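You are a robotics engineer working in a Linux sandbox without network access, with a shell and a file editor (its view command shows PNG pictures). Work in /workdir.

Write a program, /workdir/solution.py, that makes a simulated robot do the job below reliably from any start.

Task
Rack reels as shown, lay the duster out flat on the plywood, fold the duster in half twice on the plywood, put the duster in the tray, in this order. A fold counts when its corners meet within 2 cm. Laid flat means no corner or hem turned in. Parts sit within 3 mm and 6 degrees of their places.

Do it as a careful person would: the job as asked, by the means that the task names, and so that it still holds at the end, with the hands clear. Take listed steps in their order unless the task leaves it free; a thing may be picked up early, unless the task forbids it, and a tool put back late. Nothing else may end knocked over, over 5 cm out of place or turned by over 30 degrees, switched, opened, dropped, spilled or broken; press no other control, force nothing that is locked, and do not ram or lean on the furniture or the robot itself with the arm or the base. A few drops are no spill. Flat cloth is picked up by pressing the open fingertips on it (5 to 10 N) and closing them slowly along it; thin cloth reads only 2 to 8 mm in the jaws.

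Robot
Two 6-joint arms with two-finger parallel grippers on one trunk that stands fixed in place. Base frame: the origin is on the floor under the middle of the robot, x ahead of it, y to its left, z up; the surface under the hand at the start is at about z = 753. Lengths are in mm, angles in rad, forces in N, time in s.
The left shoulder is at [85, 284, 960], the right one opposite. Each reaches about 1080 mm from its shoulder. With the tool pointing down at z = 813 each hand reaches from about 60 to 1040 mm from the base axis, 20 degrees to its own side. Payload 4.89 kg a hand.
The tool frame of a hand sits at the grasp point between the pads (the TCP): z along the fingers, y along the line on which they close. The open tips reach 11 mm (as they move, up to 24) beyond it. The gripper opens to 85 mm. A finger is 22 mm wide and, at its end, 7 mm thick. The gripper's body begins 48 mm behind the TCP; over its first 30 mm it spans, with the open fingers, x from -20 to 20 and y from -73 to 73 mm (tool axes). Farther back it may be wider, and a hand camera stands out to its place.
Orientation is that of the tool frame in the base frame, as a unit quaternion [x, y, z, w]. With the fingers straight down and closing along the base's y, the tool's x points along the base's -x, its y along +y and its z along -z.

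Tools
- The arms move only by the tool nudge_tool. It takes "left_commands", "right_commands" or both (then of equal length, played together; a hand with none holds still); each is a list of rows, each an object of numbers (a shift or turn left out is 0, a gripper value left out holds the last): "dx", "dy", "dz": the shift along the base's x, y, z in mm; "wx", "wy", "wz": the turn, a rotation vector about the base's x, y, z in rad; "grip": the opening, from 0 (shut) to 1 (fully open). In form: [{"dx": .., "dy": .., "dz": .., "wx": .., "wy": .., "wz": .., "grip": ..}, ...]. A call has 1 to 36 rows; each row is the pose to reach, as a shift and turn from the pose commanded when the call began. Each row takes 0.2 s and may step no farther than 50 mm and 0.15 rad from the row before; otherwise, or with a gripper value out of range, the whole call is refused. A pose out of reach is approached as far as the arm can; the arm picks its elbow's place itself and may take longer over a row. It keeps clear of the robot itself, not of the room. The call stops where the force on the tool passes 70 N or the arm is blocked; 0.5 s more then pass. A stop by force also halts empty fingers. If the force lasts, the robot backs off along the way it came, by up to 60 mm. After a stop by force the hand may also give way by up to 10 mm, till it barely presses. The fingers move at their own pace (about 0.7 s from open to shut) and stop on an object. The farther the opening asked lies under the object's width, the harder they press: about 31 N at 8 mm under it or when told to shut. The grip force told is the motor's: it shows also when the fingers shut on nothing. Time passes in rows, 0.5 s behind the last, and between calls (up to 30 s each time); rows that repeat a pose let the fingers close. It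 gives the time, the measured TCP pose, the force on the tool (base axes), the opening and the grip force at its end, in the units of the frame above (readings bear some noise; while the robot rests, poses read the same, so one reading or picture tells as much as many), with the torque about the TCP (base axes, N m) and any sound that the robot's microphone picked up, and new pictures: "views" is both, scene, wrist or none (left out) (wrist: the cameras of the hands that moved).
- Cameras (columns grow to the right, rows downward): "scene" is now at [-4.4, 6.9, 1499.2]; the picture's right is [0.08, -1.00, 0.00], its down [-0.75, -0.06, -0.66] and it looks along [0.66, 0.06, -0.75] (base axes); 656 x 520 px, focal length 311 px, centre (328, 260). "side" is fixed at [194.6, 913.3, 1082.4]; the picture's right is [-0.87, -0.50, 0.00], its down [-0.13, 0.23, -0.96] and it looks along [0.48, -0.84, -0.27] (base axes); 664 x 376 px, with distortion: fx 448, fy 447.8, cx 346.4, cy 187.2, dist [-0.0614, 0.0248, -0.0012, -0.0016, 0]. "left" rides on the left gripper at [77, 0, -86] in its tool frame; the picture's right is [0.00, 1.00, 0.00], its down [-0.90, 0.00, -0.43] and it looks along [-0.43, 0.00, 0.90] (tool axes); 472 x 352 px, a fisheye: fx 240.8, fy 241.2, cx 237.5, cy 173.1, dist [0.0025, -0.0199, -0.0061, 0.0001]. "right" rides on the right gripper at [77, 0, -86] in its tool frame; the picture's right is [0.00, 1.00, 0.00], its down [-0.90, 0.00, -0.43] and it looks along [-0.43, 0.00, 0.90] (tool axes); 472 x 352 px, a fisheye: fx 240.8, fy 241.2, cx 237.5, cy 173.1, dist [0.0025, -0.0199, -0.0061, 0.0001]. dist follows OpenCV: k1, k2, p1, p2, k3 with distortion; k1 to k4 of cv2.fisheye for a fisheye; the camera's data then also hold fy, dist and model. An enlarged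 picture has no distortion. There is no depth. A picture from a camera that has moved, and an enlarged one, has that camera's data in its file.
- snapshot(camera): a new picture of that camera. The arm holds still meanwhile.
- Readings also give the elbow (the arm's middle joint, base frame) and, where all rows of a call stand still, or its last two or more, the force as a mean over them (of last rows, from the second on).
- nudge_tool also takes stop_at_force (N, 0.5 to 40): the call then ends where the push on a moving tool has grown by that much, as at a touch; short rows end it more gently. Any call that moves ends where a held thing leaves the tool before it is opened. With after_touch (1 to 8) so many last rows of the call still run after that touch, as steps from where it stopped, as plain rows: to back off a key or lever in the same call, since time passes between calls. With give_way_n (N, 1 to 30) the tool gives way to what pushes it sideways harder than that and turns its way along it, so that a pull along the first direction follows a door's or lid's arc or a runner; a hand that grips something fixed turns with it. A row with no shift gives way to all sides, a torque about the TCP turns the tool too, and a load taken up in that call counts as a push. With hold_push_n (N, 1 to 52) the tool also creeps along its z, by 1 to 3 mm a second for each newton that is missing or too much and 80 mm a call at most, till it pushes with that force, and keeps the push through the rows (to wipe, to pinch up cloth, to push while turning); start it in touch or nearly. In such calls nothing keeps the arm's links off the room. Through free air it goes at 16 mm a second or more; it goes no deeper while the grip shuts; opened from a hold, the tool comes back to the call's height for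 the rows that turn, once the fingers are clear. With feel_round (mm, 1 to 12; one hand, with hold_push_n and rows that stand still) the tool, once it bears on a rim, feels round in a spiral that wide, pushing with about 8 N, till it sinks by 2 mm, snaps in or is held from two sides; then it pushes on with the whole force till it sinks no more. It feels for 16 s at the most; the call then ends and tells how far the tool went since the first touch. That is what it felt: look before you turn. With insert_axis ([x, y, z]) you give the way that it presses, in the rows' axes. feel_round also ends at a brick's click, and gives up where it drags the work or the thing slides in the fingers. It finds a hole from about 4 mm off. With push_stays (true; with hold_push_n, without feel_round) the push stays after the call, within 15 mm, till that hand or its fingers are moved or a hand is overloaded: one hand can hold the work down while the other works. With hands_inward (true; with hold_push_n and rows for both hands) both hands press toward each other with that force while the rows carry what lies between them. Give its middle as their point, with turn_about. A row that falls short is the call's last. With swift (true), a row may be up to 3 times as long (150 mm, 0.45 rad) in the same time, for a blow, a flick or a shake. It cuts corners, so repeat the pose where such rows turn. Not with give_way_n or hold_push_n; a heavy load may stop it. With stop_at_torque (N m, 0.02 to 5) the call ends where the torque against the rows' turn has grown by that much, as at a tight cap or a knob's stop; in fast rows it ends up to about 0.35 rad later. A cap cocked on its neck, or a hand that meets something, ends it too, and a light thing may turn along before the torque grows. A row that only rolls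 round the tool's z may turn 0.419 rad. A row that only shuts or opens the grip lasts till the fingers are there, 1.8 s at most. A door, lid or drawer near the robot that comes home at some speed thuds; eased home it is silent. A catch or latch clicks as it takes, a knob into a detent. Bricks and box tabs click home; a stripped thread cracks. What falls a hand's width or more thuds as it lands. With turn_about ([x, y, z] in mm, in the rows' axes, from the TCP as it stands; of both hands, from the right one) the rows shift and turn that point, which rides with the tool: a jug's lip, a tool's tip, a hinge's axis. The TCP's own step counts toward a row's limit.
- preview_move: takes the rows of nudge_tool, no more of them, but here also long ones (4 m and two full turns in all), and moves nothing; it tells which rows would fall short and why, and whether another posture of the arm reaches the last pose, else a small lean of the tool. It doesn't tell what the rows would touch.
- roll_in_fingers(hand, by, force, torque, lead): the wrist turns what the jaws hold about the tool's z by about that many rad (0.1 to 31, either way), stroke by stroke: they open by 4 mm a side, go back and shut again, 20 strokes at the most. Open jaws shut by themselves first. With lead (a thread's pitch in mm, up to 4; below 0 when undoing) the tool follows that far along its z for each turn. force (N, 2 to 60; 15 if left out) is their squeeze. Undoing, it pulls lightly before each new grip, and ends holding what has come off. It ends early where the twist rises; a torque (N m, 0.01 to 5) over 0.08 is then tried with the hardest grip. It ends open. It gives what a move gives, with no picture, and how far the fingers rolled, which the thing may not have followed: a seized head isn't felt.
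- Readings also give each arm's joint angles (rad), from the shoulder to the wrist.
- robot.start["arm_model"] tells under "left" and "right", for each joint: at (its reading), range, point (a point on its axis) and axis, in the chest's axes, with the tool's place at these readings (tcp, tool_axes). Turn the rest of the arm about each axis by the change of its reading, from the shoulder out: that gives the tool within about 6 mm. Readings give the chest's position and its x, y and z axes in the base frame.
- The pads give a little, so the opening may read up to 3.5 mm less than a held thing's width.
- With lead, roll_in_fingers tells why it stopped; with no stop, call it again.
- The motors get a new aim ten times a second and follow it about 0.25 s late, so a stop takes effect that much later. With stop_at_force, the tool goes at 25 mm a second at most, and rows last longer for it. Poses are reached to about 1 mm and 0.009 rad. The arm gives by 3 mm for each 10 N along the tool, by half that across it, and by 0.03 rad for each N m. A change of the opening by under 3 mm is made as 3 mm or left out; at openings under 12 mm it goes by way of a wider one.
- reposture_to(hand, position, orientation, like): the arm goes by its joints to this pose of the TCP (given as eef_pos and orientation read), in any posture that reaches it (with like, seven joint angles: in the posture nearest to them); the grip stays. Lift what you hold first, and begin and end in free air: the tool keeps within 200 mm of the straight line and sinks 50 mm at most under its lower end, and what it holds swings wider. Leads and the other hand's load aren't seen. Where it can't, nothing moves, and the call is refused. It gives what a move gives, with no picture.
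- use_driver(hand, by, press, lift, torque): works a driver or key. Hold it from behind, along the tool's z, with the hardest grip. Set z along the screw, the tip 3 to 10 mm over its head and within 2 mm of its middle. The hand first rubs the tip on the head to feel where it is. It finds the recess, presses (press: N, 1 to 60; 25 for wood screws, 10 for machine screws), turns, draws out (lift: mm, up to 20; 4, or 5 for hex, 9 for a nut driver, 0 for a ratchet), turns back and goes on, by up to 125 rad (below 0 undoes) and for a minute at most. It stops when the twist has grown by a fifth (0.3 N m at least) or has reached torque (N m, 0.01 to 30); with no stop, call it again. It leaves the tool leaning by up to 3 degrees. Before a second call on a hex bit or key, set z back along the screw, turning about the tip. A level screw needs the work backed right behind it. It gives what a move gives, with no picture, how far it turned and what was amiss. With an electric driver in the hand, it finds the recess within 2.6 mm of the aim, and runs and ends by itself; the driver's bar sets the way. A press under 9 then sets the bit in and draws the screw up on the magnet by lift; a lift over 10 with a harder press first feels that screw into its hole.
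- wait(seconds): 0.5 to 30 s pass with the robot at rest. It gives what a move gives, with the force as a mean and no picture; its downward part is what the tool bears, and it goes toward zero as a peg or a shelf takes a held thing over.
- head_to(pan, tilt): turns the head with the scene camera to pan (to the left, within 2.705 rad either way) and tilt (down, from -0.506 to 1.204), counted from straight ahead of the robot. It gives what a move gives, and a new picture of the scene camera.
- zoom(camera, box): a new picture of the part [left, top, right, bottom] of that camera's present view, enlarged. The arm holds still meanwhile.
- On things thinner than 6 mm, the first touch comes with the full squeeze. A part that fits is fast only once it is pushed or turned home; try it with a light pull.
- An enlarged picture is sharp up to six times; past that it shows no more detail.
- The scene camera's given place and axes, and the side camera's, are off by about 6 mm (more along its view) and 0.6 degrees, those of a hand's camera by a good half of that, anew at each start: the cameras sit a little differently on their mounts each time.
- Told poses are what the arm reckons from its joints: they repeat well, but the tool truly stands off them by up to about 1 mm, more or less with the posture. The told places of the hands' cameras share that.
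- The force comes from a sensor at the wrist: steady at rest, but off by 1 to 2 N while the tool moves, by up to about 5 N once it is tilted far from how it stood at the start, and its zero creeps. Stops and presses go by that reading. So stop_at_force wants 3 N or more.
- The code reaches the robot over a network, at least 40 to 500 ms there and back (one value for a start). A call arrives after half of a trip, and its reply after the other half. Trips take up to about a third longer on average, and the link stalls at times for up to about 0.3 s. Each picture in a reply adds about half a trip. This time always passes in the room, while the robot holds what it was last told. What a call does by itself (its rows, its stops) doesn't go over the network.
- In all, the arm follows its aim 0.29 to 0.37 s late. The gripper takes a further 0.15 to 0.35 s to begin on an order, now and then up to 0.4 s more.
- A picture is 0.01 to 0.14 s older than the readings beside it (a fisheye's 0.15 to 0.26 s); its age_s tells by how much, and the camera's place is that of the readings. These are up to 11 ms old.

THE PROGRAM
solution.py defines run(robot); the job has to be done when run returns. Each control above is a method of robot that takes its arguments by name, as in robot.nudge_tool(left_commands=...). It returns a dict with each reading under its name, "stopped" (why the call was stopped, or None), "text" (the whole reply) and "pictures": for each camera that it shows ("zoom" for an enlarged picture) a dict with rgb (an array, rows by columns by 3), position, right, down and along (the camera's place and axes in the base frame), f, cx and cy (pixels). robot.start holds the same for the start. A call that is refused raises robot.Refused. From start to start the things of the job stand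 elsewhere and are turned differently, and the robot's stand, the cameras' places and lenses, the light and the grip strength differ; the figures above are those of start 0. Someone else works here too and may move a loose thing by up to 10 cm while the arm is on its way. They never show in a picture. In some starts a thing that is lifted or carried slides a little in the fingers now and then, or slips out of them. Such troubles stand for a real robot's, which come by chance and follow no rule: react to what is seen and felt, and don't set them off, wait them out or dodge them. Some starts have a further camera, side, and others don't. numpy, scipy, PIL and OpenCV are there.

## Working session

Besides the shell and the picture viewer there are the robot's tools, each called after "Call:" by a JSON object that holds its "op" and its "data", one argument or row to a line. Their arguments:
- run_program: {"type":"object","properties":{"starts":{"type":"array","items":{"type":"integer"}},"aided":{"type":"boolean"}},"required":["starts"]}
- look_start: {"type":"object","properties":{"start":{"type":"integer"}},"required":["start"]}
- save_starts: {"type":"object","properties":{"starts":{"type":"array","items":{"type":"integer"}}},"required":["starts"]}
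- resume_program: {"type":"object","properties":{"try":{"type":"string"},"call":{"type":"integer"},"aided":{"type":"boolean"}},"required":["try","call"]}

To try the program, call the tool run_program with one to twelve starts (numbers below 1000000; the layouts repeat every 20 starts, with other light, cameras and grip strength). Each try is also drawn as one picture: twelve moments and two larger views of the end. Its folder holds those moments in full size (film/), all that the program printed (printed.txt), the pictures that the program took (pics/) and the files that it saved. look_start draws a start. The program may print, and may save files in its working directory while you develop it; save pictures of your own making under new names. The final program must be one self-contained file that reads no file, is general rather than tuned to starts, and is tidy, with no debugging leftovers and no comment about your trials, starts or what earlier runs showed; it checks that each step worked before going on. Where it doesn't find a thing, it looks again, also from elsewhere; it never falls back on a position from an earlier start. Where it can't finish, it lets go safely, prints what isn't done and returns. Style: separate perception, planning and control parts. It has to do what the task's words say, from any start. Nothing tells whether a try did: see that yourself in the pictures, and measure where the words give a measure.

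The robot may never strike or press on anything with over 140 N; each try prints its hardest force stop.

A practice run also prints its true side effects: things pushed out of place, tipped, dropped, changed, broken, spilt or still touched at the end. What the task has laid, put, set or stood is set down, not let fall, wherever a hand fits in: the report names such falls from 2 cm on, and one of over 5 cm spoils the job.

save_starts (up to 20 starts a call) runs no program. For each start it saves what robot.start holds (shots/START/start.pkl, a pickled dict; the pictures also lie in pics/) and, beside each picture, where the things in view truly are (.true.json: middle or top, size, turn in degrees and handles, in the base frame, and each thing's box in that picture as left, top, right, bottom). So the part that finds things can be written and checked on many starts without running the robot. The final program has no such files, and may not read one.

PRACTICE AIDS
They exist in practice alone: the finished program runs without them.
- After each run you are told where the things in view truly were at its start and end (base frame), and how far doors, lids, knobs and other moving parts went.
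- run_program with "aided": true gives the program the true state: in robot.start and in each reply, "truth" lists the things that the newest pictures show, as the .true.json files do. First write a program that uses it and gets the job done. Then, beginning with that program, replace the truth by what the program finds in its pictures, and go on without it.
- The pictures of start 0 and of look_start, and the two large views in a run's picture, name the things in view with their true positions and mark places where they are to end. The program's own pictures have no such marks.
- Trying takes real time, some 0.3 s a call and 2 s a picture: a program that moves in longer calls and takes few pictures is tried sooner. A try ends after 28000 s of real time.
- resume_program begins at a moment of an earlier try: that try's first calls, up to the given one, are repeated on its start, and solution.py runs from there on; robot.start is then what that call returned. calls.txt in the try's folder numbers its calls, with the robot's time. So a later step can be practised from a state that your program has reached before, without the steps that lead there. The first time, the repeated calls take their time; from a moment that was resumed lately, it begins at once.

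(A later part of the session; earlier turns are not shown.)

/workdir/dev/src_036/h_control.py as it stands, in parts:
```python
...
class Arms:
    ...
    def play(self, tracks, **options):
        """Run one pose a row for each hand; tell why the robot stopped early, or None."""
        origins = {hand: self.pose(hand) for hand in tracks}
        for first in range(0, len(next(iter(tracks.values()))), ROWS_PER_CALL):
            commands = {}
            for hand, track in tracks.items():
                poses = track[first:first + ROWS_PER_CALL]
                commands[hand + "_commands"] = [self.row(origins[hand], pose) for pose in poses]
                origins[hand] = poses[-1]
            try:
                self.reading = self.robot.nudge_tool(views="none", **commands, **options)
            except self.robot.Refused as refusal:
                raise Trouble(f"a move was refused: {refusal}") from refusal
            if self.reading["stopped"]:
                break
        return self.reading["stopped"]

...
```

View /workdir/dev/o.png

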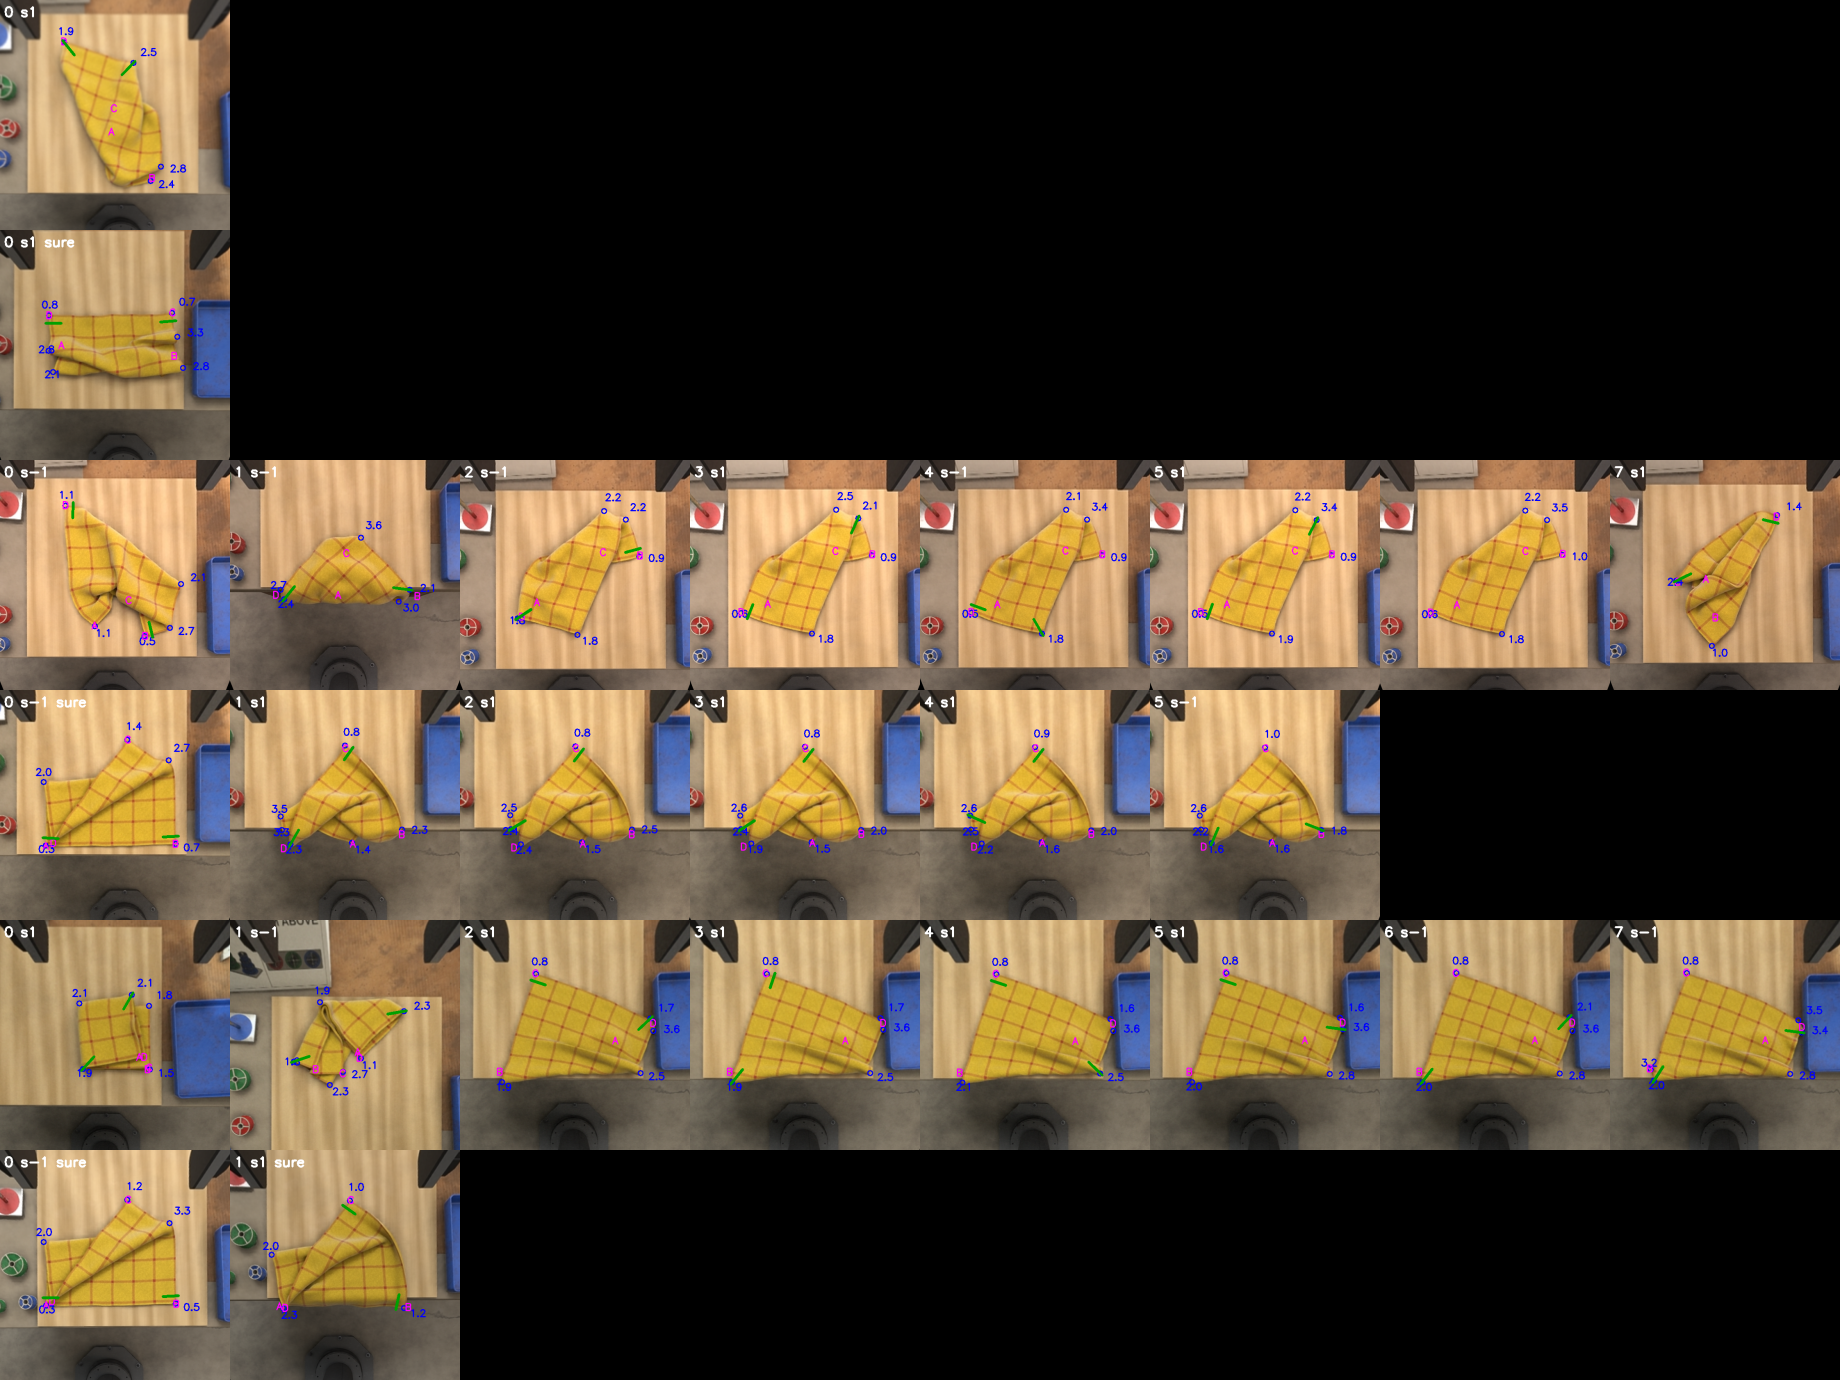

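```bash
cd /workdir && awk '$1>=32 && $1<=41' runs/037_start1/moves.txt | sed -E "s/_commands//g" | cut -c1-260; echo; grep -E "hanging|closed" runs/037_start{15,5,2}/log.txt | cut -c10-150; tail -8 runs/037_start2/moves.txt | head -1 | cut -c1-200
```

```text
33 [82.8] {'left': 14, 'right': 14} | l [786.6 148.4 895.4] F[-0.5  0.   0.4] gap 46.4 gf 0.0 | r [736.8   1.5 894.7] F[-0.3  0.  -0.5] gap 46.4 gf 0.0 
34 [84.6] {'left': 4, 'right': 4} | l [786.5 147.9 794.3] F[ 0.5 -0.2  0.3] gap 46.4 gf 0.0 | r [737.2   1.2 795.2] F[ 0.1  0.1 -0.1] gap 46.4 gf 0.1 
35 [86.9] {'left': 7, 'right': 7, 'hold_push_n': 7} | l [786.7 147.9 777.6] F[-0.9  0.4  6. ] gap 46.4 gf 1.4 | r [737.1   0.8 779.2] F[-1.1 -0.7  5.8] gap 46.4 gf 1.6 
36 [94.9] {'left': 11, 'right': 11, 'hold_push_n': 7} | l [774.  137.3 780.1] F[-0.9  0.7  6.2] gap 6.4 gf 4.8 | r [725.8  12.2 781.4] F[ 0.  -0.4  7.6] gap 5.1 gf 27.4 
37 [99.5] {'left': 18, 'right': 18} | l [ 618.2   77.1 1102.1] F[11.4 15.4 -2.6] gap 3.8 gf 43.4 | r [ 611.6  -43.1 1103.1] F[-11.5 -15.    2.1] gap 4.5 gf 44.2 
38 [100.7] {'left': 11, 'right': 11, 'stop_at_force': 3} | l [ 616.5   76.7 1102.1] F[-1.1 -0.2  0.2] gap 3.8 gf 43.4 | r [ 612.   -44.  1102.9] F[ 1.   0.7 -0.3] gap 4.5 gf 43.2 
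39 [104.3] {'left': 13, 'right': 13} | l [ 413.9   75.  1078.6] F[ 7.8 27.4 -0.8] gap 3.8 gf 43.4 | r [ 408.1  -43.5 1079.5] F[ -7.  -27.1   0.4] gap 4.5 gf 43.8 
40 [105.9] {'left': 27, 'right': 27} | l [ 437.9   74.4 1056.3] F[15.7 50.5 -2.2] gap 3.8 gf 43.7 | r [ 432.3  -43.  1056.9] F[-16.3 -50.2   2.4] gap 3.8 gf 43.5  left hand out of reach, approached as far as the arm can: row 3 (row 3: the arm would meet the ot
41 [117.4] {'left': 27, 'right': 27, 'stop_at_force': 5} | l [437.1  74.2 792.1] F[15.9 50.1 -3.7] gap 3.8 gf 43.4 | r [431.  -43.6 792.4] F[-16.3 -50.2   4. ] gap 3.8 gf 43.5 

start15/log.txt:[51.2] closed {'left': 5.1, 'right': 5.5}
start15/log.txt:[90.7] closed {'left': 3.9, 'right': 4.7}
start15/log.txt:[100.9] hanging 3.9 4.7 [-0.5, 0.2, 0.4] [-1.3, 0.1, -0.4] 303.5
start15/log.txt:[131.0] closed {'left': 4.7, 'right': 3.9}
start15/log.txt:[248.2] closed {'right': 5.5}
start5/log.txt:[49.5] closed {'left': 4.3, 'right': 5.1}
start5/log.txt:[55.5] hanging 4.1 5.7 [-0.2, -1.4, -0.3] [-0.3, 1.5, -0.3] 266.0
start5/log.txt:[80.6] closed {'left': 5.7, 'right': 4.1}
start5/log.txt:[101.9] closed {'left': 8.9}
start5/log.txt:[129.8] closed {'left': 8.1, 'right': 6.5}
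start5/log.txt:[139.2] hanging 7.6 4.3 [0.6, -0.2, -1.0] [-0.4, 0.7, -0.5] 145.60048309108282
start5/log.txt:[169.3] closed {'left': 4.3, 'right': 4.9}
start5/log.txt:[180.2] hanging 4.1 4.3 [-0.3, -1.1, -0.6] [-1.0, 0.2, -0.2] 286.7010433630769
start5/log.txt:[279.3] closed {'left': 6.8, 'right': 0.0}
start5/log.txt:[303.9] closed {'left': 7.6, 'right': 8.9}
start5/log.txt:[313.4] hanging 4.9 6.8 [0.0, -0.1, -0.8] [-0.3, -0.2, -2.8] 306.0003834353573
start2/log.txt:[54.2] closed {'left': 6.5, 'right': 6.1}
start2/log.txt:[60.5] hanging 4.6 6.1 [0.2, -1.2, 0.0] [0.2, 2.1, -0.1] 266.0
start2/log.txt:[84.0] closed {'left': 6.5}
start2/log.txt:[108.2] closed {'left': 6.5, 'right': 6.1}
start2/log.txt:[114.2] hanging 1.9 6.1 [0.1, 0.1, 0.3] [-0.9, 0.7, -0.6] 266.0
start2/log.txt:[227.6] closed {'left': 5.7, 'right': 7.6}
start2/log.txt:[238.8] hanging 2.3 7.2 [-0.4, -1.1, 0.4] [-0.1, 0.4, 0.0] 303.80006176651665
97 [251.1] {'left_commands': 13, 'right_commands': 13} | l [ 524.    65.  1092.8] F[-0.1  0.2  0.2] gap 85.1 gf 0.1 | r [ 449.8 -479.9 1080.2] F[-0.4  0.2  0. ] gap 85.1 gf 0.1 
```

```bash
cd /workdir && ls src dev runs | head -120 && wc -l src/*.py && cat dev/build.sh
```

```text
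dev:
build.sh
carry_tpl.py
common.py
e1.py
e2.py
e3.py
e4.py
e5.py
e6.py
e7.py
e8.py
e9.py
go.sh
heapsum.sh
hooks.py
lib0.py
m0.png
m12.png
m18.png
m6.png
mont.py
o.png
o2.png
src_036
sum.py
t1.py
t2.py
t3.py
t4.py
t5.py
t6.py
t7.py
t8.py
t_reels.py
v.sh
x_c.py
x_carry.py
x_cloth.py
x_drop.py
x_fall.py
x_heap.py
x_obs.py
x_reels.py
x_t.py
x_v.py

runs:
002_start0
003_start0
004_start0
005_start0
006_start0
007_start0
008_start0
009_start0
010_start0
011_start0
012_start0
013_start0
014_start0
015_start1
015_start12
015_start15
015_start16
015_start19
015_start4
015_start6
015_start7
015_start8
015_start9
016_start1
016_start13
016_start19
016_start4
016_start6
016_start7
017_start0
017_start11
017_start13
017_start16
017_start6
017_start7
018_start0
019_start0
020_start11
020_start12
020_start15
020_start16
020_start19
020_start2
020_start6
020_start7
021_start12
022_start12
023_start1
023_start11
023_start12
023_start15
023_start16
023_start4
023_start6
023_start8
024_start4
025_start10
025_start11
025_start16
025_start18
025_start3
025_start4
025_start5
025_start9
026_start4
027_start4
028_start4
029_start19
029_start20
029_start22
029_start33
   76 src/a_head.py
  128 src/b_camera.py
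  242 src/c_reels.py
  130 src/d_cloth.py
  123 src/f_plan.py
  170 src/g_clothplan.py
  121 src/h_control.py
  261 src/j_reeljob.py
  201 src/k_clothjob.py
   28 src/z_run.py
 1480 total
#!/bin/bash
# build.sh [final | extra.py]
cd /workdir
if [ "$1" = final ]; then cat src/*.py | grep -v '#DEV$' > solution.py
else cat src/*.py dev/hooks.py dev/x_obs.py ${1:+dev/$1} > solution.py; fi
python3 -c "import ast;ast.parse(open('/workdir/solution.py').read())" && wc -l solution.py
```

```bash
cd /workdir && cat src/g_clothplan.py src/k_clothjob.py
```

```text
# ======================================================================================
# Planning: the duster
# ======================================================================================

P = dict(skew=5.5, short1=-3.0, back=4.0, skew2=-4.5, grip2=0.46, z2=23.0, lean2=-0.6, apart=133, attempts=6)  #DEV


@dataclass
class Pinch:
    """A hold on an edge of the cloth. One fingertip presses on it, and the other sweeps the edge in."""
    tip: np.ndarray  # where the inner fingertip comes down and stays
    inward: np.ndarray
    side: int  # the sign of the tool's y along `inward`
    span: float = 38.0  # the opening at first
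    bite: tuple = (1.5, 9.0)  # the openings that tell of a good hold
    scoop: float = 0.0  # how far the outer fingertip keeps below the inner one, to get under several layers

    def pose(self, gap, lean=0.0, shift=0.0):
        """The hand at this opening, with its inner fingertip shifted; a positive lean takes the wrist outward."""
        along = at(self.inward * np.sin(lean), -np.cos(lean))
        across = at(self.inward * np.cos(lean), np.sin(lean))
        axes = np.column_stack([np.cross(across * self.side, along), across * self.side, along])
        return Pose(self.tip + shift - along * tip_reach(gap) - across * gap / 2, Rotation.from_matrix(axes))

    def lean(self, gap):
        return np.arcsin(min(self.scoop / gap, 0.52))

    def closed_to(self, gap):
        return self.pose(gap, self.lean(gap)).with_gap(gap)

    def closing(self):
        """The rows of a slow closing that ends with the full squeeze."""
        last = 0.8 * self.bite[1]
        gaps = np.linspace(self.span, last, int((self.span - last) / 3.5) + 1)[1:]
        track = [self.closed_to(gap).with_gap(gap if gap > 12 else 0.0) for gap in gaps]
        return track + [track[-1].with_gap(0.0)] * 2

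    def opening(self, gap, lean=0.0):
        """The rows that open the jaws away from the inner fingertip and draw them off the cloth."""
        track = [self.pose(wider, lean).with_gap(wider) for wider in gap + np.arange(5, 26, 5)]
        return track + [track[-1].shifted(at(-self.inward * out, up)) for out, up in ((5, 10), (10, 25), (15, 55))]

    def path(self, gap, waypoints):
        """Poses for waypoints of the inner fingertip, each given as a shift inward, a shift upward and a lean."""
        return [self.pose(gap, lean, at(self.inward * inward, up)) for inward, up, lean in waypoints]

    def arch(self, gap, goal, lean=-0.6, height=100.0):
        """The path that takes the held edge over the cloth until the inner fingertip is at `goal`."""
        return [self.pose(gap, self.lean(gap) * (1 - share) + lean * share,
                          (goal - self.tip) * (1 - np.cos(np.pi * share)) / 2 + UP * height * np.sin(np.pi * share))
                for share in np.linspace(0, 1, 9)[1:]]


@dataclass
class Spread:
    """Two holds to hang the cloth up by."""
    pinches: dict
    sense: float  # which way along x the cloth is trailed out
    sure: bool  # whether these are two neighbouring corners
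    cost: float


def corner_pinch(corner, hand, sense):
    """The hold on a corner that closes along the hem that leads to the other hand."""
    along, across = (heading(bearing(corner.inward) + way * sense * SIDES[hand] * np.pi / 4) for way in (1, -1))
    return Pinch(at(corner.place + along * 30 + across * 19, PLYWOOD_Z + 3), along, -SIDES[hand])


def end_pinch(end, hand):
    """The hold on any point of the outline."""
    return Pinch(at(end.place + end.inward * 40, PLYWOOD_Z + 6), end.inward, -SIDES[hand], 46.0, (1.5, 18.0))


def wrist_turn(pinch):
    return abs(bearing(-left_of(pinch.inward * pinch.side)))


def can_take(hand, pinch):
    return wrist_turn(pinch) < 2 and distance(within_reach(hand, pinch.tip + UP * 140), pinch.tip) < 1


def plan_spreads(corners, outline):
    """The ways to hang the cloth up by two points of its outline, best first."""
    spreads = []
    for pair in itertools.combinations(corners, 2):
        right, left = sorted(pair, key=lambda corner: corner.place[1])
        chord, length = unit(left.place - right.place), distance(left.place, right.place)
        sense = np.sign((outline.middle - left.place) @ left_of(chord))
        ends = {"left": left, "right": right}
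        pinches = {hand: corner_pinch(end, hand, sense) if end.doubt < 1.5 else end_pinch(end, hand)
                   for hand, end in ends.items()}
        if length > 170 and chord[1] > 0.3 and all(itertools.starmap(can_take, pinches.items())):
            sure = max(left.doubt, right.doubt) < 1.5 and 210 < length < DUSTER_SIDE + 20
            cost = (left.doubt + right.doubt + 0.2 * max(map(wrist_turn, pinches.values())) - 0.4 * sense
                    + abs(length - 290) / 80)
            spreads.append(Spread(pinches, sense, sure, cost))
    return sorted(spreads, key=lambda spread: (not spread.sure, spread.cost))


def folding_place(board, rack):
    """The place on the plywood where both arms have most room to fold."""
    beside_rack = min(rack.peg(colour)[1] for colour in range(3)) - 240
    return board + np.clip([650.0, min(beside_rack, -10.0)] - board, [-35, -25], [35, 25])


def spread_holds(middle, sense, apart):
    """The two holds, `apart` from each other, as they are when the cloth lies flat round `middle`."""
    return {hand: Pinch(at(middle + [sense * 135, side * apart / 2], PLYWOOD_Z + 6), np.array([0.0, -side]), -side)
            for hand, side in SIDES.items()}


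def spread_path(hold, gap, sense):
    """The hand's places while the cloth is hung up (the first two) and trailed out to the flat hold."""
    return [hold.pose(gap, shift=np.array([-sense * back, 0, up])) for back, up in (
        (170, 322), (375, 296), (345, 268), (270, 248), (180, 175), (90, 85), (30, 24), (0, 0))]


def plan_loosening(corners, count):
    """A hold for one hand on a cloth that two hands cannot take; each count gives another."""
    holds = [(hand, replace(end_pinch(corner, hand), side=side)) for corner in corners
             for hand, side in itertools.product(sorted(SIDES, key=lambda h: -SIDES[h] * corner.place[1]), (1, -1))]
    holds = [(hand, pinch) for hand, pinch in holds if can_take(hand, pinch) and wrist_turn(pinch) <= np.pi / 2]
    return holds[count % len(holds)] if holds else None


def trailing_path(hand, rotation, board):
    """The path on which one hand hangs the cloth up and trails it out across the plywood."""
    return [Pose(within_reach(hand, at(board + np.array([130, 100 * SIDES[hand]]) * share, PLYWOOD_Z + up)), rotation)
            for share, up in ((-1, 470), (-0.95, 400), (0, 190), (0.9, 60), (1, 40))]


def plan_first_fold(corners):
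    """For each hand, the hold by a far corner and the place by the near corner that it is taken to."""
    near_left, near_right, far_right, far_left = corners
    inward = unit(near_left + near_right - far_left - far_right)
    plan = {}
    for hand, far, near in (("left", far_left, near_left), ("right", far_right, near_right)):
        to_middle = left_of(inward) * SIDES[hand] * 20
        pinch = Pinch(at(far + to_middle + inward * 30, PLYWOOD_Z + 3), inward, SIDES[hand])
        plan[hand] = pinch, at(near + to_middle * 1.2 - inward * (30 + P["short1"]) + left_of(inward) * P["skew"], PLYWOOD_Z + 13)
    return plan


def plan_second_fold(corners):
    """For the nearer hand, the hold on the left edge and the place by the right edge that it is taken to."""
    near_left, near_right, far_right, far_left = corners
    inward = unit(near_right + far_right - near_left - far_left)
    start, end = (near + (far - near) * P["grip2"] for near, far in ((near_left, far_left), (near_right, far_right)))
    pinch = Pinch(at(start + inward * 30, PLYWOOD_Z + 6), inward, -1, bite=(5.0, 13.0), scoop=7.0)
    hand = "left" if corners[:, 1].mean() > 0 else "right"
    return {hand: (pinch, at(end - inward * (30 + P["back"]) + left_of(inward) * P["skew2"], PLYWOOD_Z + P["z2"]))}


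def packet_pinch(corners):
    """The hold that clamps all four corners of the folded duster, so that it cannot come undone."""
    _, loose_end, _, folded_end = corners
    inward = unit(folded_end - loose_end)
    return Pinch(at(loose_end + inward * 36, PLYWOOD_Z + 14), inward, 1, 50.0, (5.0, 20.0), 14.0)


def hold_in_tray(pinch, tray, yaw):
    """The same hold as it is when the folded duster lies in the tray, with room for the outer finger."""
    inward = heading(yaw + np.pi / 4)
    return replace(pinch, tip=at(tray - inward * 68, TRAY_FLOOR_Z + 30), inward=inward)


PACKET_LIFT = ((10, 50, 0.5), (50, 130, 0.0), (100, 230, 0.0))
PACKET_LANDING = ((160, 214, 0.0), (160, 154, 0.0), (115, 110, 0.0), (52, 54, 0.0), (8, 14, 0.0), (0, 0, 0.0))


# ======================================================================================
# The job: spreading, folding and stowing the duster
# ======================================================================================

class Folding:
    """Takes the duster from a heap to the tray, and judges by its outline how far each step got."""

    def __init__(self, arms, rack):
        self.arms, self.rack = arms, rack
        self.stage = HEAP
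        self.outline = self.place = self.board = self.tray = None
        self.spreads = 0
        self.misses = 0  # spreads in a row in which the fingers took no hold

    def run(self):
        self.find_things()
        for _ in range(P["attempts"]):
            try:
                (self.spread, self.fold_first, self.fold_second, self.stow)[self.stage]()
            except Trouble as trouble:
                log("TROUBLE", trouble)  #DEV
                self.let_go()
            self.judge(self.view_duster())
            if self.stage == STOWED:
                return
        raise GiveUp("the duster did not take the shape asked for")

    def view_from(self, hand, target, height, slant=0.25, box=WIDE_BOX):
        self.arms.travel(rest=2, **{hand: viewing_pose(hand, target, 0.0, height, slant).with_gap(OPEN)})
        return self.arms.look(hand, box)

    def overviews(self):
        self.arms.travel()
        yield from map(self.arms.look_round, (0.0, 0.4, -0.4))
        for (hand, side), ahead in itertools.product(SIDES.items(), (520, 720)):
            yield self.view_from(hand, [ahead, 180 * side], 450)

    def search(self, name, finder):
        """What the finder makes of the first overview in which it finds anything."""
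        for view in self.overviews():
            found = finder(view)
            if found is not None:
                return found
        raise GiveUp(f"the {name} was not found")

    def search_duster(self):
        return self.search("duster", lambda view: find_duster(view, [650, 0], 650, cell=3.0)).middle

    def find_things(self):
        self.place = self.search_duster()
        view = self.view_duster()
        self.board = find_plywood(view, self.place, 420)
        if self.board is None:
            self.board = self.search("plywood", lambda overview: find_plywood(overview, self.place, 420))
        log("things", self.place, self.board, "err", self.board - _T["plywood_top"]["top"][:2] if "plywood_top" in _T else "")  #DEV
        self.judge(view)

    def view_duster(self):
        """A view from above the duster, wherever it is now."""
        for _ in range(4):
            in_tray = self.tray is not None and distance(self.place, self.tray[0]) < TRAY_SIDE / 2
            view = self.view_from("right" if in_tray else "left", self.place, 430)
            outline, expected = find_duster(view, self.place, 330), self.place
            self.place = outline.middle if outline else self.search_duster()
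            if outline and distance(self.place, expected) < 50:
                return view
        raise GiveUp("the duster is not to be seen from above")

    def judge(self, view):
        """Take down the furthest stage that the duster can have reached and that its outline bears out."""
        log("TRUE", self.stage, tcloth())  #DEV
        for stage in range(self.stage + 1, HEAP, -1):
            outline = find_duster(view, self.place, 330, stage)
            C = outline.corners()  #DEV
            log("look", stage, "area %.3f" % (outline.area / 312 ** 2), "sides", np.linalg.norm(C - np.roll(C, -1, 0), axis=1), "diag", np.linalg.norm(C[:2] - C[2:], axis=1), C.round().astype(int).tolist(), outline.has_shape(stage))  #DEV
            if outline and outline.has_shape(stage) and self.is_in_place(view, outline, stage):
                self.stage, self.outline = stage, outline
                return
        self.stage = HEAP

    def is_in_place(self, view, outline, stage):
        if stage == STOWED:
            tray = find_tray(view, self.place, 300) or self.tray
            return tray is not None and outline.lies_within(tray[0], TRAY_SIDE, tray[1])
        if stage == self.stage:
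            return True
        room_to_fold = stage != FLAT or outline.middle[0] > folding_place(self.board, self.rack)[0] - 22
        return room_to_fold and outline.lies_within(self.board, np.add(PLYWOOD_SIZE, 10))

    def spread(self):
        """Hang the duster up by two corners, or else by two other ends, and trail it out on the plywood."""
        arms = self.arms
        view = self.view_from("left", self.place, *((430,) if self.spreads else (330, 0.12, CLOSE_BOX)))
        outline = find_duster(view, self.place, 330)
        if outline is None:
            raise Trouble("the duster has gone")
        corners = find_corners(outline)
        plans = plan_spreads(corners, outline)
        log("corners", [(c.place, round(float(c.doubt), 2)) for c in corners[:6]])  #DEV
        if "_dbg" in globals(): _dbg(outline, corners, plans[self.misses:])  #DEV
        self.spreads += 1
        self.misses += 1
        if self.misses > len(plans):
            return self.loosen(corners)
        plan = plans[self.misses - 1]
        arms.take_up(plan.pinches)
        self.misses = 0
        self.place = folding_place(self.board, self.rack)
        if plan.sense < 0:
            self.place[0] = 555.0  # as far out as the hands can begin to trail it toward the robot
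        lift = {hand: [arms.pose(hand).shifted(UP * 70)] for hand in SIDES}
        apart = 266.0
        if not plan.sure:
            apart = self.stretch(plan, lift)
        holds = spread_holds(self.place, plan.sense, apart)
        paths = {hand: spread_path(hold, arms.gap(hand), plan.sense) for hand, hold in holds.items()}
        arms.move(step=25, rest=3, **{hand: (lift[hand] if plan.sure else []) + paths[hand][:2] for hand in SIDES})
        log("hanging", arms.gap("left"), arms.gap("right"), arms.reading["left_force"], arms.reading["right_force"], apart)  #DEV
        arms.move(step=20, **{hand: paths[hand][2:] for hand in SIDES})
        arms.play({hand: hold.opening(arms.gap(hand)) for hand, hold in holds.items()})

    def stretch(self, plan, lift):
        """Hang the duster up and draw the hands apart until it is taut; tell how far apart they are to stay."""
        arms = self.arms

        def hanging(apart):
            return {hand: spread_path(hold, arms.gap(hand), plan.sense)[0]
                    for hand, hold in spread_holds(self.place, plan.sense, apart).items()}

        slack = min(distance(*(pinch.tip for pinch in plan.pinches.values())) - 20, 300)
        arms.move(step=25, rest=2, **{hand: lift[hand] + [pose] for hand, pose in hanging(slack).items()})
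        arms.feel(3, **hanging(320))
        return distance(arms.pose("left").position, arms.pose("right").position) - 20

    def loosen(self, corners):
        """Hang the duster up by one end and trail it out, so that other corners come free."""
        plan = plan_loosening(corners, self.spreads)
        if plan is None:
            raise GiveUp("the duster is out of reach")
        hand, pinch = plan
        self.misses = 0
        self.arms.take_up({hand: pinch})
        self.trail_out(hand)

    def trail_out(self, hand):
        arms, held = self.arms, self.arms.pose(hand)
        upright = facing_down(bearing(-left_of(held.rotation.apply([0, 1, 0]))))
        path = trailing_path(hand, upright, self.board)
        arms.move(step=30, rest=3, **{hand: [Pose(within_reach(hand, at(held.position, 1100)), upright), path[0]]})
        arms.move(step=20, **{hand: path[1:]})
        arms.set_gap(**{hand: 45.0})
        self.place = self.board

    def fold_first(self):
        self.fold(plan_first_fold(self.outline.corners()))

    def fold_second(self):
        self.fold(plan_second_fold(self.outline.corners()))

    def fold(self, plan):
        arms = self.arms
        arms.take_up({hand: pinch for hand, (pinch, _) in plan.items()})
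        arms.move(step=28, **{hand: pinch.arch(arms.gap(hand), goal) for hand, (pinch, goal) in plan.items()})
        arms.set_gap(**{hand: arms.gap(hand) + 21 for hand in plan})
        arms.move(step=30, **{hand: [arms.pose(hand).shifted(at(pinch.inward * 42, 35))] for hand, (pinch, _) in plan.items()})
        self.place = self.place + np.mean([goal - pinch.tip for pinch, goal in plan.values()], axis=0)[:2] * 0.31

    def stow(self):
        """Carry the folded duster by its four corners and lay it down in the tray."""
        arms = self.arms
        rough = self.tray or self.search("tray", lambda view: find_tray(view, self.board, 700, 3.0))
        self.tray = find_tray(self.view_from("right", rough[0], 400), rough[0], 300)
        if self.tray is None:
            raise Trouble("the tray is not where it was seen")
        log("tray", self.tray, terr("tray", self.tray[0]))  #DEV
        pinch = packet_pinch(self.outline.corners())
        arms.take_up({"right": pinch})
        gap = arms.gap("right")
        arms.move(step=25, rest=2, right=pinch.path(gap, PACKET_LIFT) + hold_in_tray(pinch, *self.tray).path(gap, PACKET_LANDING[:1]))
        seen = find_tray(View(arms.robot.snapshot(camera="right")["pictures"]["right"]), self.tray[0], 300)
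        log("tray again", seen and seen[0] - self.tray[0], tcloth())  #DEV
        if seen and distance(seen[0], self.tray[0]) > 20:
            self.tray = seen
        hold = hold_in_tray(pinch, *self.tray)
        arms.move(step=20, right=hold.path(gap, PACKET_LANDING))
        arms.play({"right": hold.opening(gap)})
        self.place = self.tray[0]

    def let_go(self):
        """Lay down what the hands still hold, and open them."""
        arms = self.arms
        holding = [hand for hand in SIDES if 1.5 < arms.gap(hand) < 20]
        aloft = [hand for hand in holding if arms.pose(hand).position[2] > PLYWOOD_Z + 70]
        if len(aloft) == 1:
            arms.travel(**{aloft[0]: arms.pose(aloft[0])})
            self.trail_out(aloft[0])
        elif aloft:
            arms.feel(5, **{hand: arms.pose(hand).raised_to(PLYWOOD_Z + 40) for hand in aloft})
        arms.set_gap(**{hand: max(arms.gap(hand), 40.0) for hand in SIDES})
```

```bash
cd /workdir && cat src/a_head.py src/b_camera.py src/d_cloth.py
```

```text
"""Rack the reels, lay the duster out flat, fold it twice and put it in the tray.

The file has four parts: perception (pictures to places), planning (places to hand poses),
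control (hand poses to robot calls) and the job, which runs the steps and checks each one.
Lengths are in mm, angles in rad, places in the robot's base frame.
"""
import itertools
from dataclasses import dataclass, field, replace

import cv2
import numpy as np
from scipy import ndimage
from scipy.optimize import least_squares
from scipy.spatial.transform import Rotation

# The bench and the things on it.
PLYWOOD_Z = 753.0
TABLE_Z = 750.0
PLYWOOD_SIZE = (436.0, 416.0)
TRAY_FLOOR_Z = 754.0
TRAY_RIM_Z = 780.0
TRAY_SIDE = 226.0
COLOURS = ("red", "green", "blue")
REEL_SIZES = ("large", "medium", "small")  # the order in which the leaflet stacks them
REEL_RADII = (27.0, 22.0, 17.0)
REEL_HEIGHT = 24.0
HUB_RADIUS = 6.0
RIM_INSET = 0.85  # from a reel's outside to the middle of its bright rim
DISC_RADIUS = 32.0
DISC_Z = 759.0
PEG_PITCH = 76.0
PEG_TOP_Z = 840.0
DUSTER_SIDE = 312.0
HEAP, FLAT, HALVED, QUARTERED, STOWED = range(5)  # the duster's stages

UP = np.array([0.0, 0.0, 1.0])


def at(xy, z):
    """The point above xy at height z."""
    return np.array([xy[0], xy[1], z], float)


def unit(vector):
    return np.asarray(vector, float) / max(np.linalg.norm(vector), 1e-9)


def heading(angle):
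    return np.array([np.cos(angle), np.sin(angle)])


def bearing(vector):
    return float(np.arctan2(vector[1], vector[0]))


def left_of(vector):
    return np.array([-vector[1], vector[0]])


def wrap(angle, period=2 * np.pi):
    return (angle + period / 2) % period - period / 2


def distance(a, b):
    """The level distance between two places."""
    return float(np.hypot(a[0] - b[0], a[1] - b[1]))


def refine(misses, first, steps, tolerance, loss="cauchy"):
    """The values near `first` that make the misses least, and the misses left; `steps` are usual changes."""
    first, steps = np.asarray(first, float), np.asarray(steps, float)
    fit = least_squares(lambda change: misses(first + change * steps), np.zeros(len(first)), loss=loss,
                        f_scale=tolerance, max_nfev=60)
    return first + fit.x * steps, fit.fun


# ======================================================================================
# Perception: cameras
# ======================================================================================

class View:
    """A picture with its camera. `mend` is a shift and a turn of the camera, in its own axes."""

    def __init__(self, picture, mend=np.zeros(6)):
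        self.picture = picture
        self.rgb = picture["rgb"]
        told = np.column_stack([picture["right"], picture["down"], picture["along"]])
        self.position = np.asarray(picture["position"], float) + told @ mend[:3]
        self.axes = told @ Rotation.from_rotvec(mend[3:]).as_matrix()
        self.focal = np.array([picture["f"], picture.get("fy", picture["f"])])
        self.centre = np.array([picture["cx"], picture["cy"]])
        self.fisheye = picture["dist"] if picture.get("model") == "fisheye" else None

    def project(self, points):
        local = (np.asarray(points, float) - self.position) @ self.axes
        if self.fisheye is None:
            return local[..., :2] / np.maximum(local[..., 2:], 1e-3) * self.focal + self.centre
        off_axis = np.maximum(np.linalg.norm(local[..., :2], axis=-1, keepdims=True), 1e-9)
        angle = np.minimum(np.arctan2(off_axis, local[..., 2:]), 1.4)
        bent = angle * (1 + sum(k * angle ** (2 * i + 2) for i, k in enumerate(self.fisheye)))
        return local[..., :2] / off_axis * bent * self.focal + self.centre

    def on_plane(self, pixels, point, normal=UP):
        """Where the rays through these pixels of an undistorted picture meet a plane."""
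        flat = (np.asarray(pixels, float) - self.centre) / self.focal
        rays = np.concatenate([flat, np.ones_like(flat[..., :1])], axis=-1) @ self.axes.T
        reach = ((point - self.position) @ normal) / (rays @ normal)
        return self.position + rays * reach[..., None]

    def sample(self, points):
        """The colours at a 2-D array of points; black where the picture does not reach."""
        pixels = (self.project(points) - 0.5).astype(np.float32)
        return cv2.remap(self.rgb.astype(np.float32), pixels, None, cv2.INTER_LINEAR)


class PlanView:
    """A view redrawn as seen from straight above, true to scale at height z."""

    def __init__(self, view, centre, half, z, cell=1.0):
        self.corner = np.asarray(centre[:2], float) + half
        self.cell = cell
        count = int(2 * half / cell) + 1
        places = self.place(np.stack(np.meshgrid(np.arange(count), np.arange(count)), axis=-1))
        self.rgb = view.sample(np.dstack([places, np.full((count, count), z)]))
        self.seen = self.rgb.max(axis=2) > 0

    def place(self, cells):
        return self.corner - np.asarray(cells, float)[..., ::-1] * self.cell

    def cells(self, places):
        return (self.corner - np.asarray(places, float)[..., :2])[..., ::-1] / self.cell

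    def read(self, image, places):
        cells = self.cells(places)
        return ndimage.map_coordinates(image, [cells[..., 1], cells[..., 0]], order=1)

    def ring_mean(self, image, inner, outer):
        """The mean of the image over a ring round each cell."""
        reach = int(np.ceil(outer / self.cell)) + 1
        radius = np.hypot(*np.mgrid[-reach:reach + 1, -reach:reach + 1]) * self.cell
        kernel = np.clip(np.minimum(radius - inner, outer - radius) / self.cell + 0.5, 0, 1)
        return cv2.filter2D(image, -1, (kernel / kernel.sum()).astype(np.float32))

    def peaks(self, score, least, apart):
        """The places of the score's local maxima, best first."""
        size = int(2 * apart / self.cell) + 1
        rows, columns = np.nonzero((score >= ndimage.maximum_filter(score, size)) & (score > least))
        order = np.argsort(-score[rows, columns])
        return self.place(np.column_stack([columns, rows])[order])


@dataclass
class Patch:
    """A coloured patch, as the least rectangle round it."""
    middle: np.ndarray
    sides: np.ndarray
    yaw: float  # the bearing of the first side


def find_patches(plan, mask):
    """The patches of a mask, largest first."""
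    labels, count = ndimage.label(mask)
    cells = sorted((np.argwhere(labels == label)[:, ::-1] for label in range(1, count + 1)), key=len, reverse=True)
    boxes = [cv2.minAreaRect(plan.place(patch).astype(np.float32)) for patch in cells]
    return [Patch(np.array(middle), np.array(sides), np.radians(angle)) for middle, sides, angle in boxes]


def largest_patch(mask):
    labels, count = ndimage.label(mask)
    return labels == np.argmax(np.bincount(labels[mask], minlength=2)) if count else mask


def closed(mask, radius):
    """The mask with its narrow slits filled, such as the sheen on a fold leaves."""
    if not mask.any():
        return mask
    return mask | (ndimage.distance_transform_edt(ndimage.distance_transform_edt(~mask) <= radius) > radius + 0.5)


def calibrate(sightings):
    """The mend of a hand camera that makes its sightings of the same circles agree.

    Each sighting is (view, name of the circle, the circle as it was found, its true radius).
    """
    places = {name: circle.centre[:2] for _, name, circle, _ in sightings}
    cross = np.array([[1, 0, 0], [0, 1, 0], [-1, 0, 0], [0, -1, 0]])
    marks = [view.project(circle.centre + cross * circle.radius) for view, _, circle, _ in sightings]
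    spread = np.array([4.0, 4.0, 8.0, 0.007, 0.007, 0.007])

    def misses(values):
        found = dict(zip(places, values[6:].reshape(-1, 2)))
        mended = {view: View(view.picture, values[:6] * spread) for view in {s[0] for s in sightings}}
        errors = [values[:6]]
        for (view, name, circle, radius), pixels in zip(sightings, marks):
            points = mended[view].on_plane(pixels, circle.centre)[:, :2]
            middle = points.mean(axis=0)
            size = np.linalg.norm(points - middle, axis=1).mean()
            errors += [(middle - found[name]) / 0.6, [(size - radius) / 0.25]]
        return np.concatenate(errors)

    first = np.concatenate([np.zeros(6), *places.values()])
    return refine(misses, first, np.ones(len(first)), 1.0, "soft_l1")[0][:6] * spread


# ======================================================================================
# Perception: duster, plywood and tray
# ======================================================================================

@dataclass
class Outline:
    """The duster as seen from above."""
    plan: PlanView
    mask: np.ndarray
    border: np.ndarray  # points a millimetre apart, anticlockwise

    @property
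    def area(self):
        return float(self.mask.sum()) * self.plan.cell ** 2

    @property
    def middle(self):
        return self.plan.place(ndimage.center_of_mass(self.mask)[::-1])

    def corners(self):
        """The four outermost points of a squarish outline: near left, near right, far right, far left."""
        yaw = wrap(np.radians(cv2.minAreaRect(self.border.astype(np.float32))[2]), np.pi / 2)
        ways = heading(yaw + np.pi / 4 * np.array([3, 5, 7, 1])).T
        return self.border[(self.border @ ways.T).argmax(axis=0)]

    def lies_within(self, middle, size, yaw=0.0):
        offsets = (self.border - middle) @ np.column_stack([heading(yaw), left_of(heading(yaw))])
        return bool(np.all(np.abs(offsets) < np.asarray(size) / 2))

    def has_shape(self, stage):
        """Whether the size fits the stage. A corner or hem turned in makes it less; ends that miss make it more."""
        limits = {FLAT: ((294, 324), (299, 322), (429, 452), (0.99, 1.09)),
                  HALVED: ((296, 330), (140, 159), (336, 360), (0.48, 0.545)),
                  QUARTERED: ((134, 167), (136, 163), (198, 225), (0.23, 0.28)),
                  STOWED: ((126, 176), (126, 172), (192, 232), (0.21, 0.29))}[stage]
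        corners = self.corners()
        sides = np.linalg.norm(corners - np.roll(corners, -1, axis=0), axis=1)
        diagonals = np.linalg.norm(corners[:2] - corners[2:], axis=1)
        measures = sides[::2], sides[1::2], diagonals, self.area / DUSTER_SIDE ** 2
        return all(np.all((low < value) & (value < high)) for value, (low, high) in zip(measures, limits))


@dataclass
class Corner:
    place: np.ndarray
    inward: np.ndarray  # along its diagonal
    doubt: float  # under 1 for a right angle between two straight, red hems


def yellowness(rgb):
    return np.log((rgb[..., 0] + rgb[..., 1]) / 2 + 8) - np.log(rgb[..., 2] + 8)


def redness(rgb):
    return np.log(rgb[..., 0] + 8) - np.log(rgb[..., 1] + 8)


def find_duster(view, centre, half, stage=HEAP, cell=1.0):
    """The outline of the largest yellow patch, taken to be as thick as the duster is at this stage; or None."""
    plan = PlanView(view, centre, half, PLYWOOD_Z + (5, 5, 11, 22, 22)[stage], cell)
    level, red = (ndimage.gaussian_filter(measure(plan.rgb), 0.8) for measure in (yellowness, redness))
    core = ndimage.binary_opening((level > 0.62) & (level - 1.5 * red > 0.33) & (red > -0.1))
    core = largest_patch(closed(core, 9 / cell))
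    if core.sum() * cell ** 2 < 8000:
        return None
    away = ndimage.distance_transform_edt(~ndimage.binary_fill_holes(core)) * cell
    ground = np.median(level[(away > 12) & (away < 30) & plan.seen])
    mask = (level > ground + 0.36 * (np.median(level[core]) - ground)) & (away < 15)
    mask = ndimage.binary_fill_holes(largest_patch(closed(ndimage.binary_opening(mask), 9 / cell)))
    contour = max(cv2.findContours(mask.astype(np.uint8), cv2.RETR_EXTERNAL, cv2.CHAIN_APPROX_NONE)[0], key=len)
    border = ndimage.gaussian_filter1d(plan.place(contour[:, 0]), 1.0, axis=0, mode="wrap")
    run = np.concatenate([[0], np.cumsum(np.linalg.norm(np.diff(border, axis=0), axis=1))])
    border = np.column_stack([np.interp(np.arange(run[-1]), run, border[:, axis]) for axis in (0, 1)])
    return Outline(plan, mask, border if cv2.contourArea(border.astype(np.float32), True) > 0 else border[::-1])


def find_corners(outline):
    """The points of the outline, first those that look most like a corner of the cloth itself."""
    border, red = outline.border, redness(outline.plan.rgb)
    red = red - np.median(red[outline.mask])
    ahead, behind = np.roll(border, -20, axis=0) - border, border - np.roll(border, 20, axis=0)
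    bend = wrap(np.arctan2(ahead[:, 1], ahead[:, 0]) - np.arctan2(behind[:, 1], behind[:, 0]))
    corners = []
    for index in np.nonzero((bend > 0.7) & (bend >= ndimage.maximum_filter1d(bend, 31, mode="wrap")))[0]:
        hems, crooked, tints, lengths = [], [], [], []
        for sense in (1, -1):
            points = border[(index + sense * np.arange(4, 110)) % len(border)]
            middle, way = points[:24].mean(axis=0), unit(points[16:24].mean(axis=0) - points[:8].mean(axis=0))
            off = np.abs((points - middle) @ left_of(way))
            inside = points[:24, None] + np.outer(np.arange(1, 8), left_of(way) * sense)
            hems.append((middle, way))
            crooked.append(off[:24].max())
            lengths.append(np.argmax(np.append(off > 1.5 + np.arange(len(off)) * 0.08, True)))
            tints.append(np.median(outline.plan.read(red, inside).max(axis=1)))
        (first, one), (second, other) = hems
        opening = np.arccos(np.clip(one @ other, -1, 1))
        options = [Corner(border[index], unit(ahead[index] - behind[index]), 2.0 + abs(bend[index] - 2.3))]
        if 0.9 < opening < 2.2:
            place = first + one * np.linalg.solve(np.column_stack([one, -other]), second - first)[0]
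            doubt = (abs(opening - np.pi / 2) / 0.6 + max(crooked) / 5 + distance(place, border[index]) / 10
                     + max(0.12 - min(tints), 0) / 0.1 + max(140 - sum(lengths), 0) / 100)
            options.append(Corner(place, unit(one + other), doubt))
        corners.append(min(options, key=lambda corner: corner.doubt))
    return sorted(corners, key=lambda corner: corner.doubt)


def find_plywood(view, centre, half):
    """The middle of the bright board that lies square to the robot, or None."""
    plan = PlanView(view, centre, half, PLYWOOD_Z, 2.0)
    level = np.log(plan.rgb[..., :2].mean(axis=-1) + 8)
    both_seen = ndimage.binary_erosion(plan.seen, iterations=4)
    sides = []
    for axis, (across, along) in enumerate((PLYWOOD_SIZE, PLYWOOD_SIZE[::-1])):
        rise = np.clip(np.roll(level, -3, axis) - np.roll(level, 3, axis), -0.3, 0.3) * both_seen
        rise = ndimage.uniform_filter1d(rise, int(along / plan.cell), 1 - axis, mode="constant")
        reach = int(across / plan.cell / 2)
        sides += [np.roll(rise, reach, axis), -np.roll(rise, -reach, axis)]
    places = plan.peaks(ndimage.gaussian_filter(np.sum(sides, axis=0), 2.0), 0.4, 50)
    return places[0] if len(places) else None


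def find_tray(view, centre, half, cell=1.5):
    """The middle and the yaw of the blue tray, or None."""
    plan = PlanView(view, centre, half, TRAY_RIM_Z, cell)
    for patch in find_patches(plan, ndimage.binary_opening(tint(plan.rgb, 2) > 0.18, iterations=2)):
        if np.abs(patch.sides - TRAY_SIDE).max() < 30:
            return patch.middle, wrap(patch.yaw, np.pi / 2)
    return None
```

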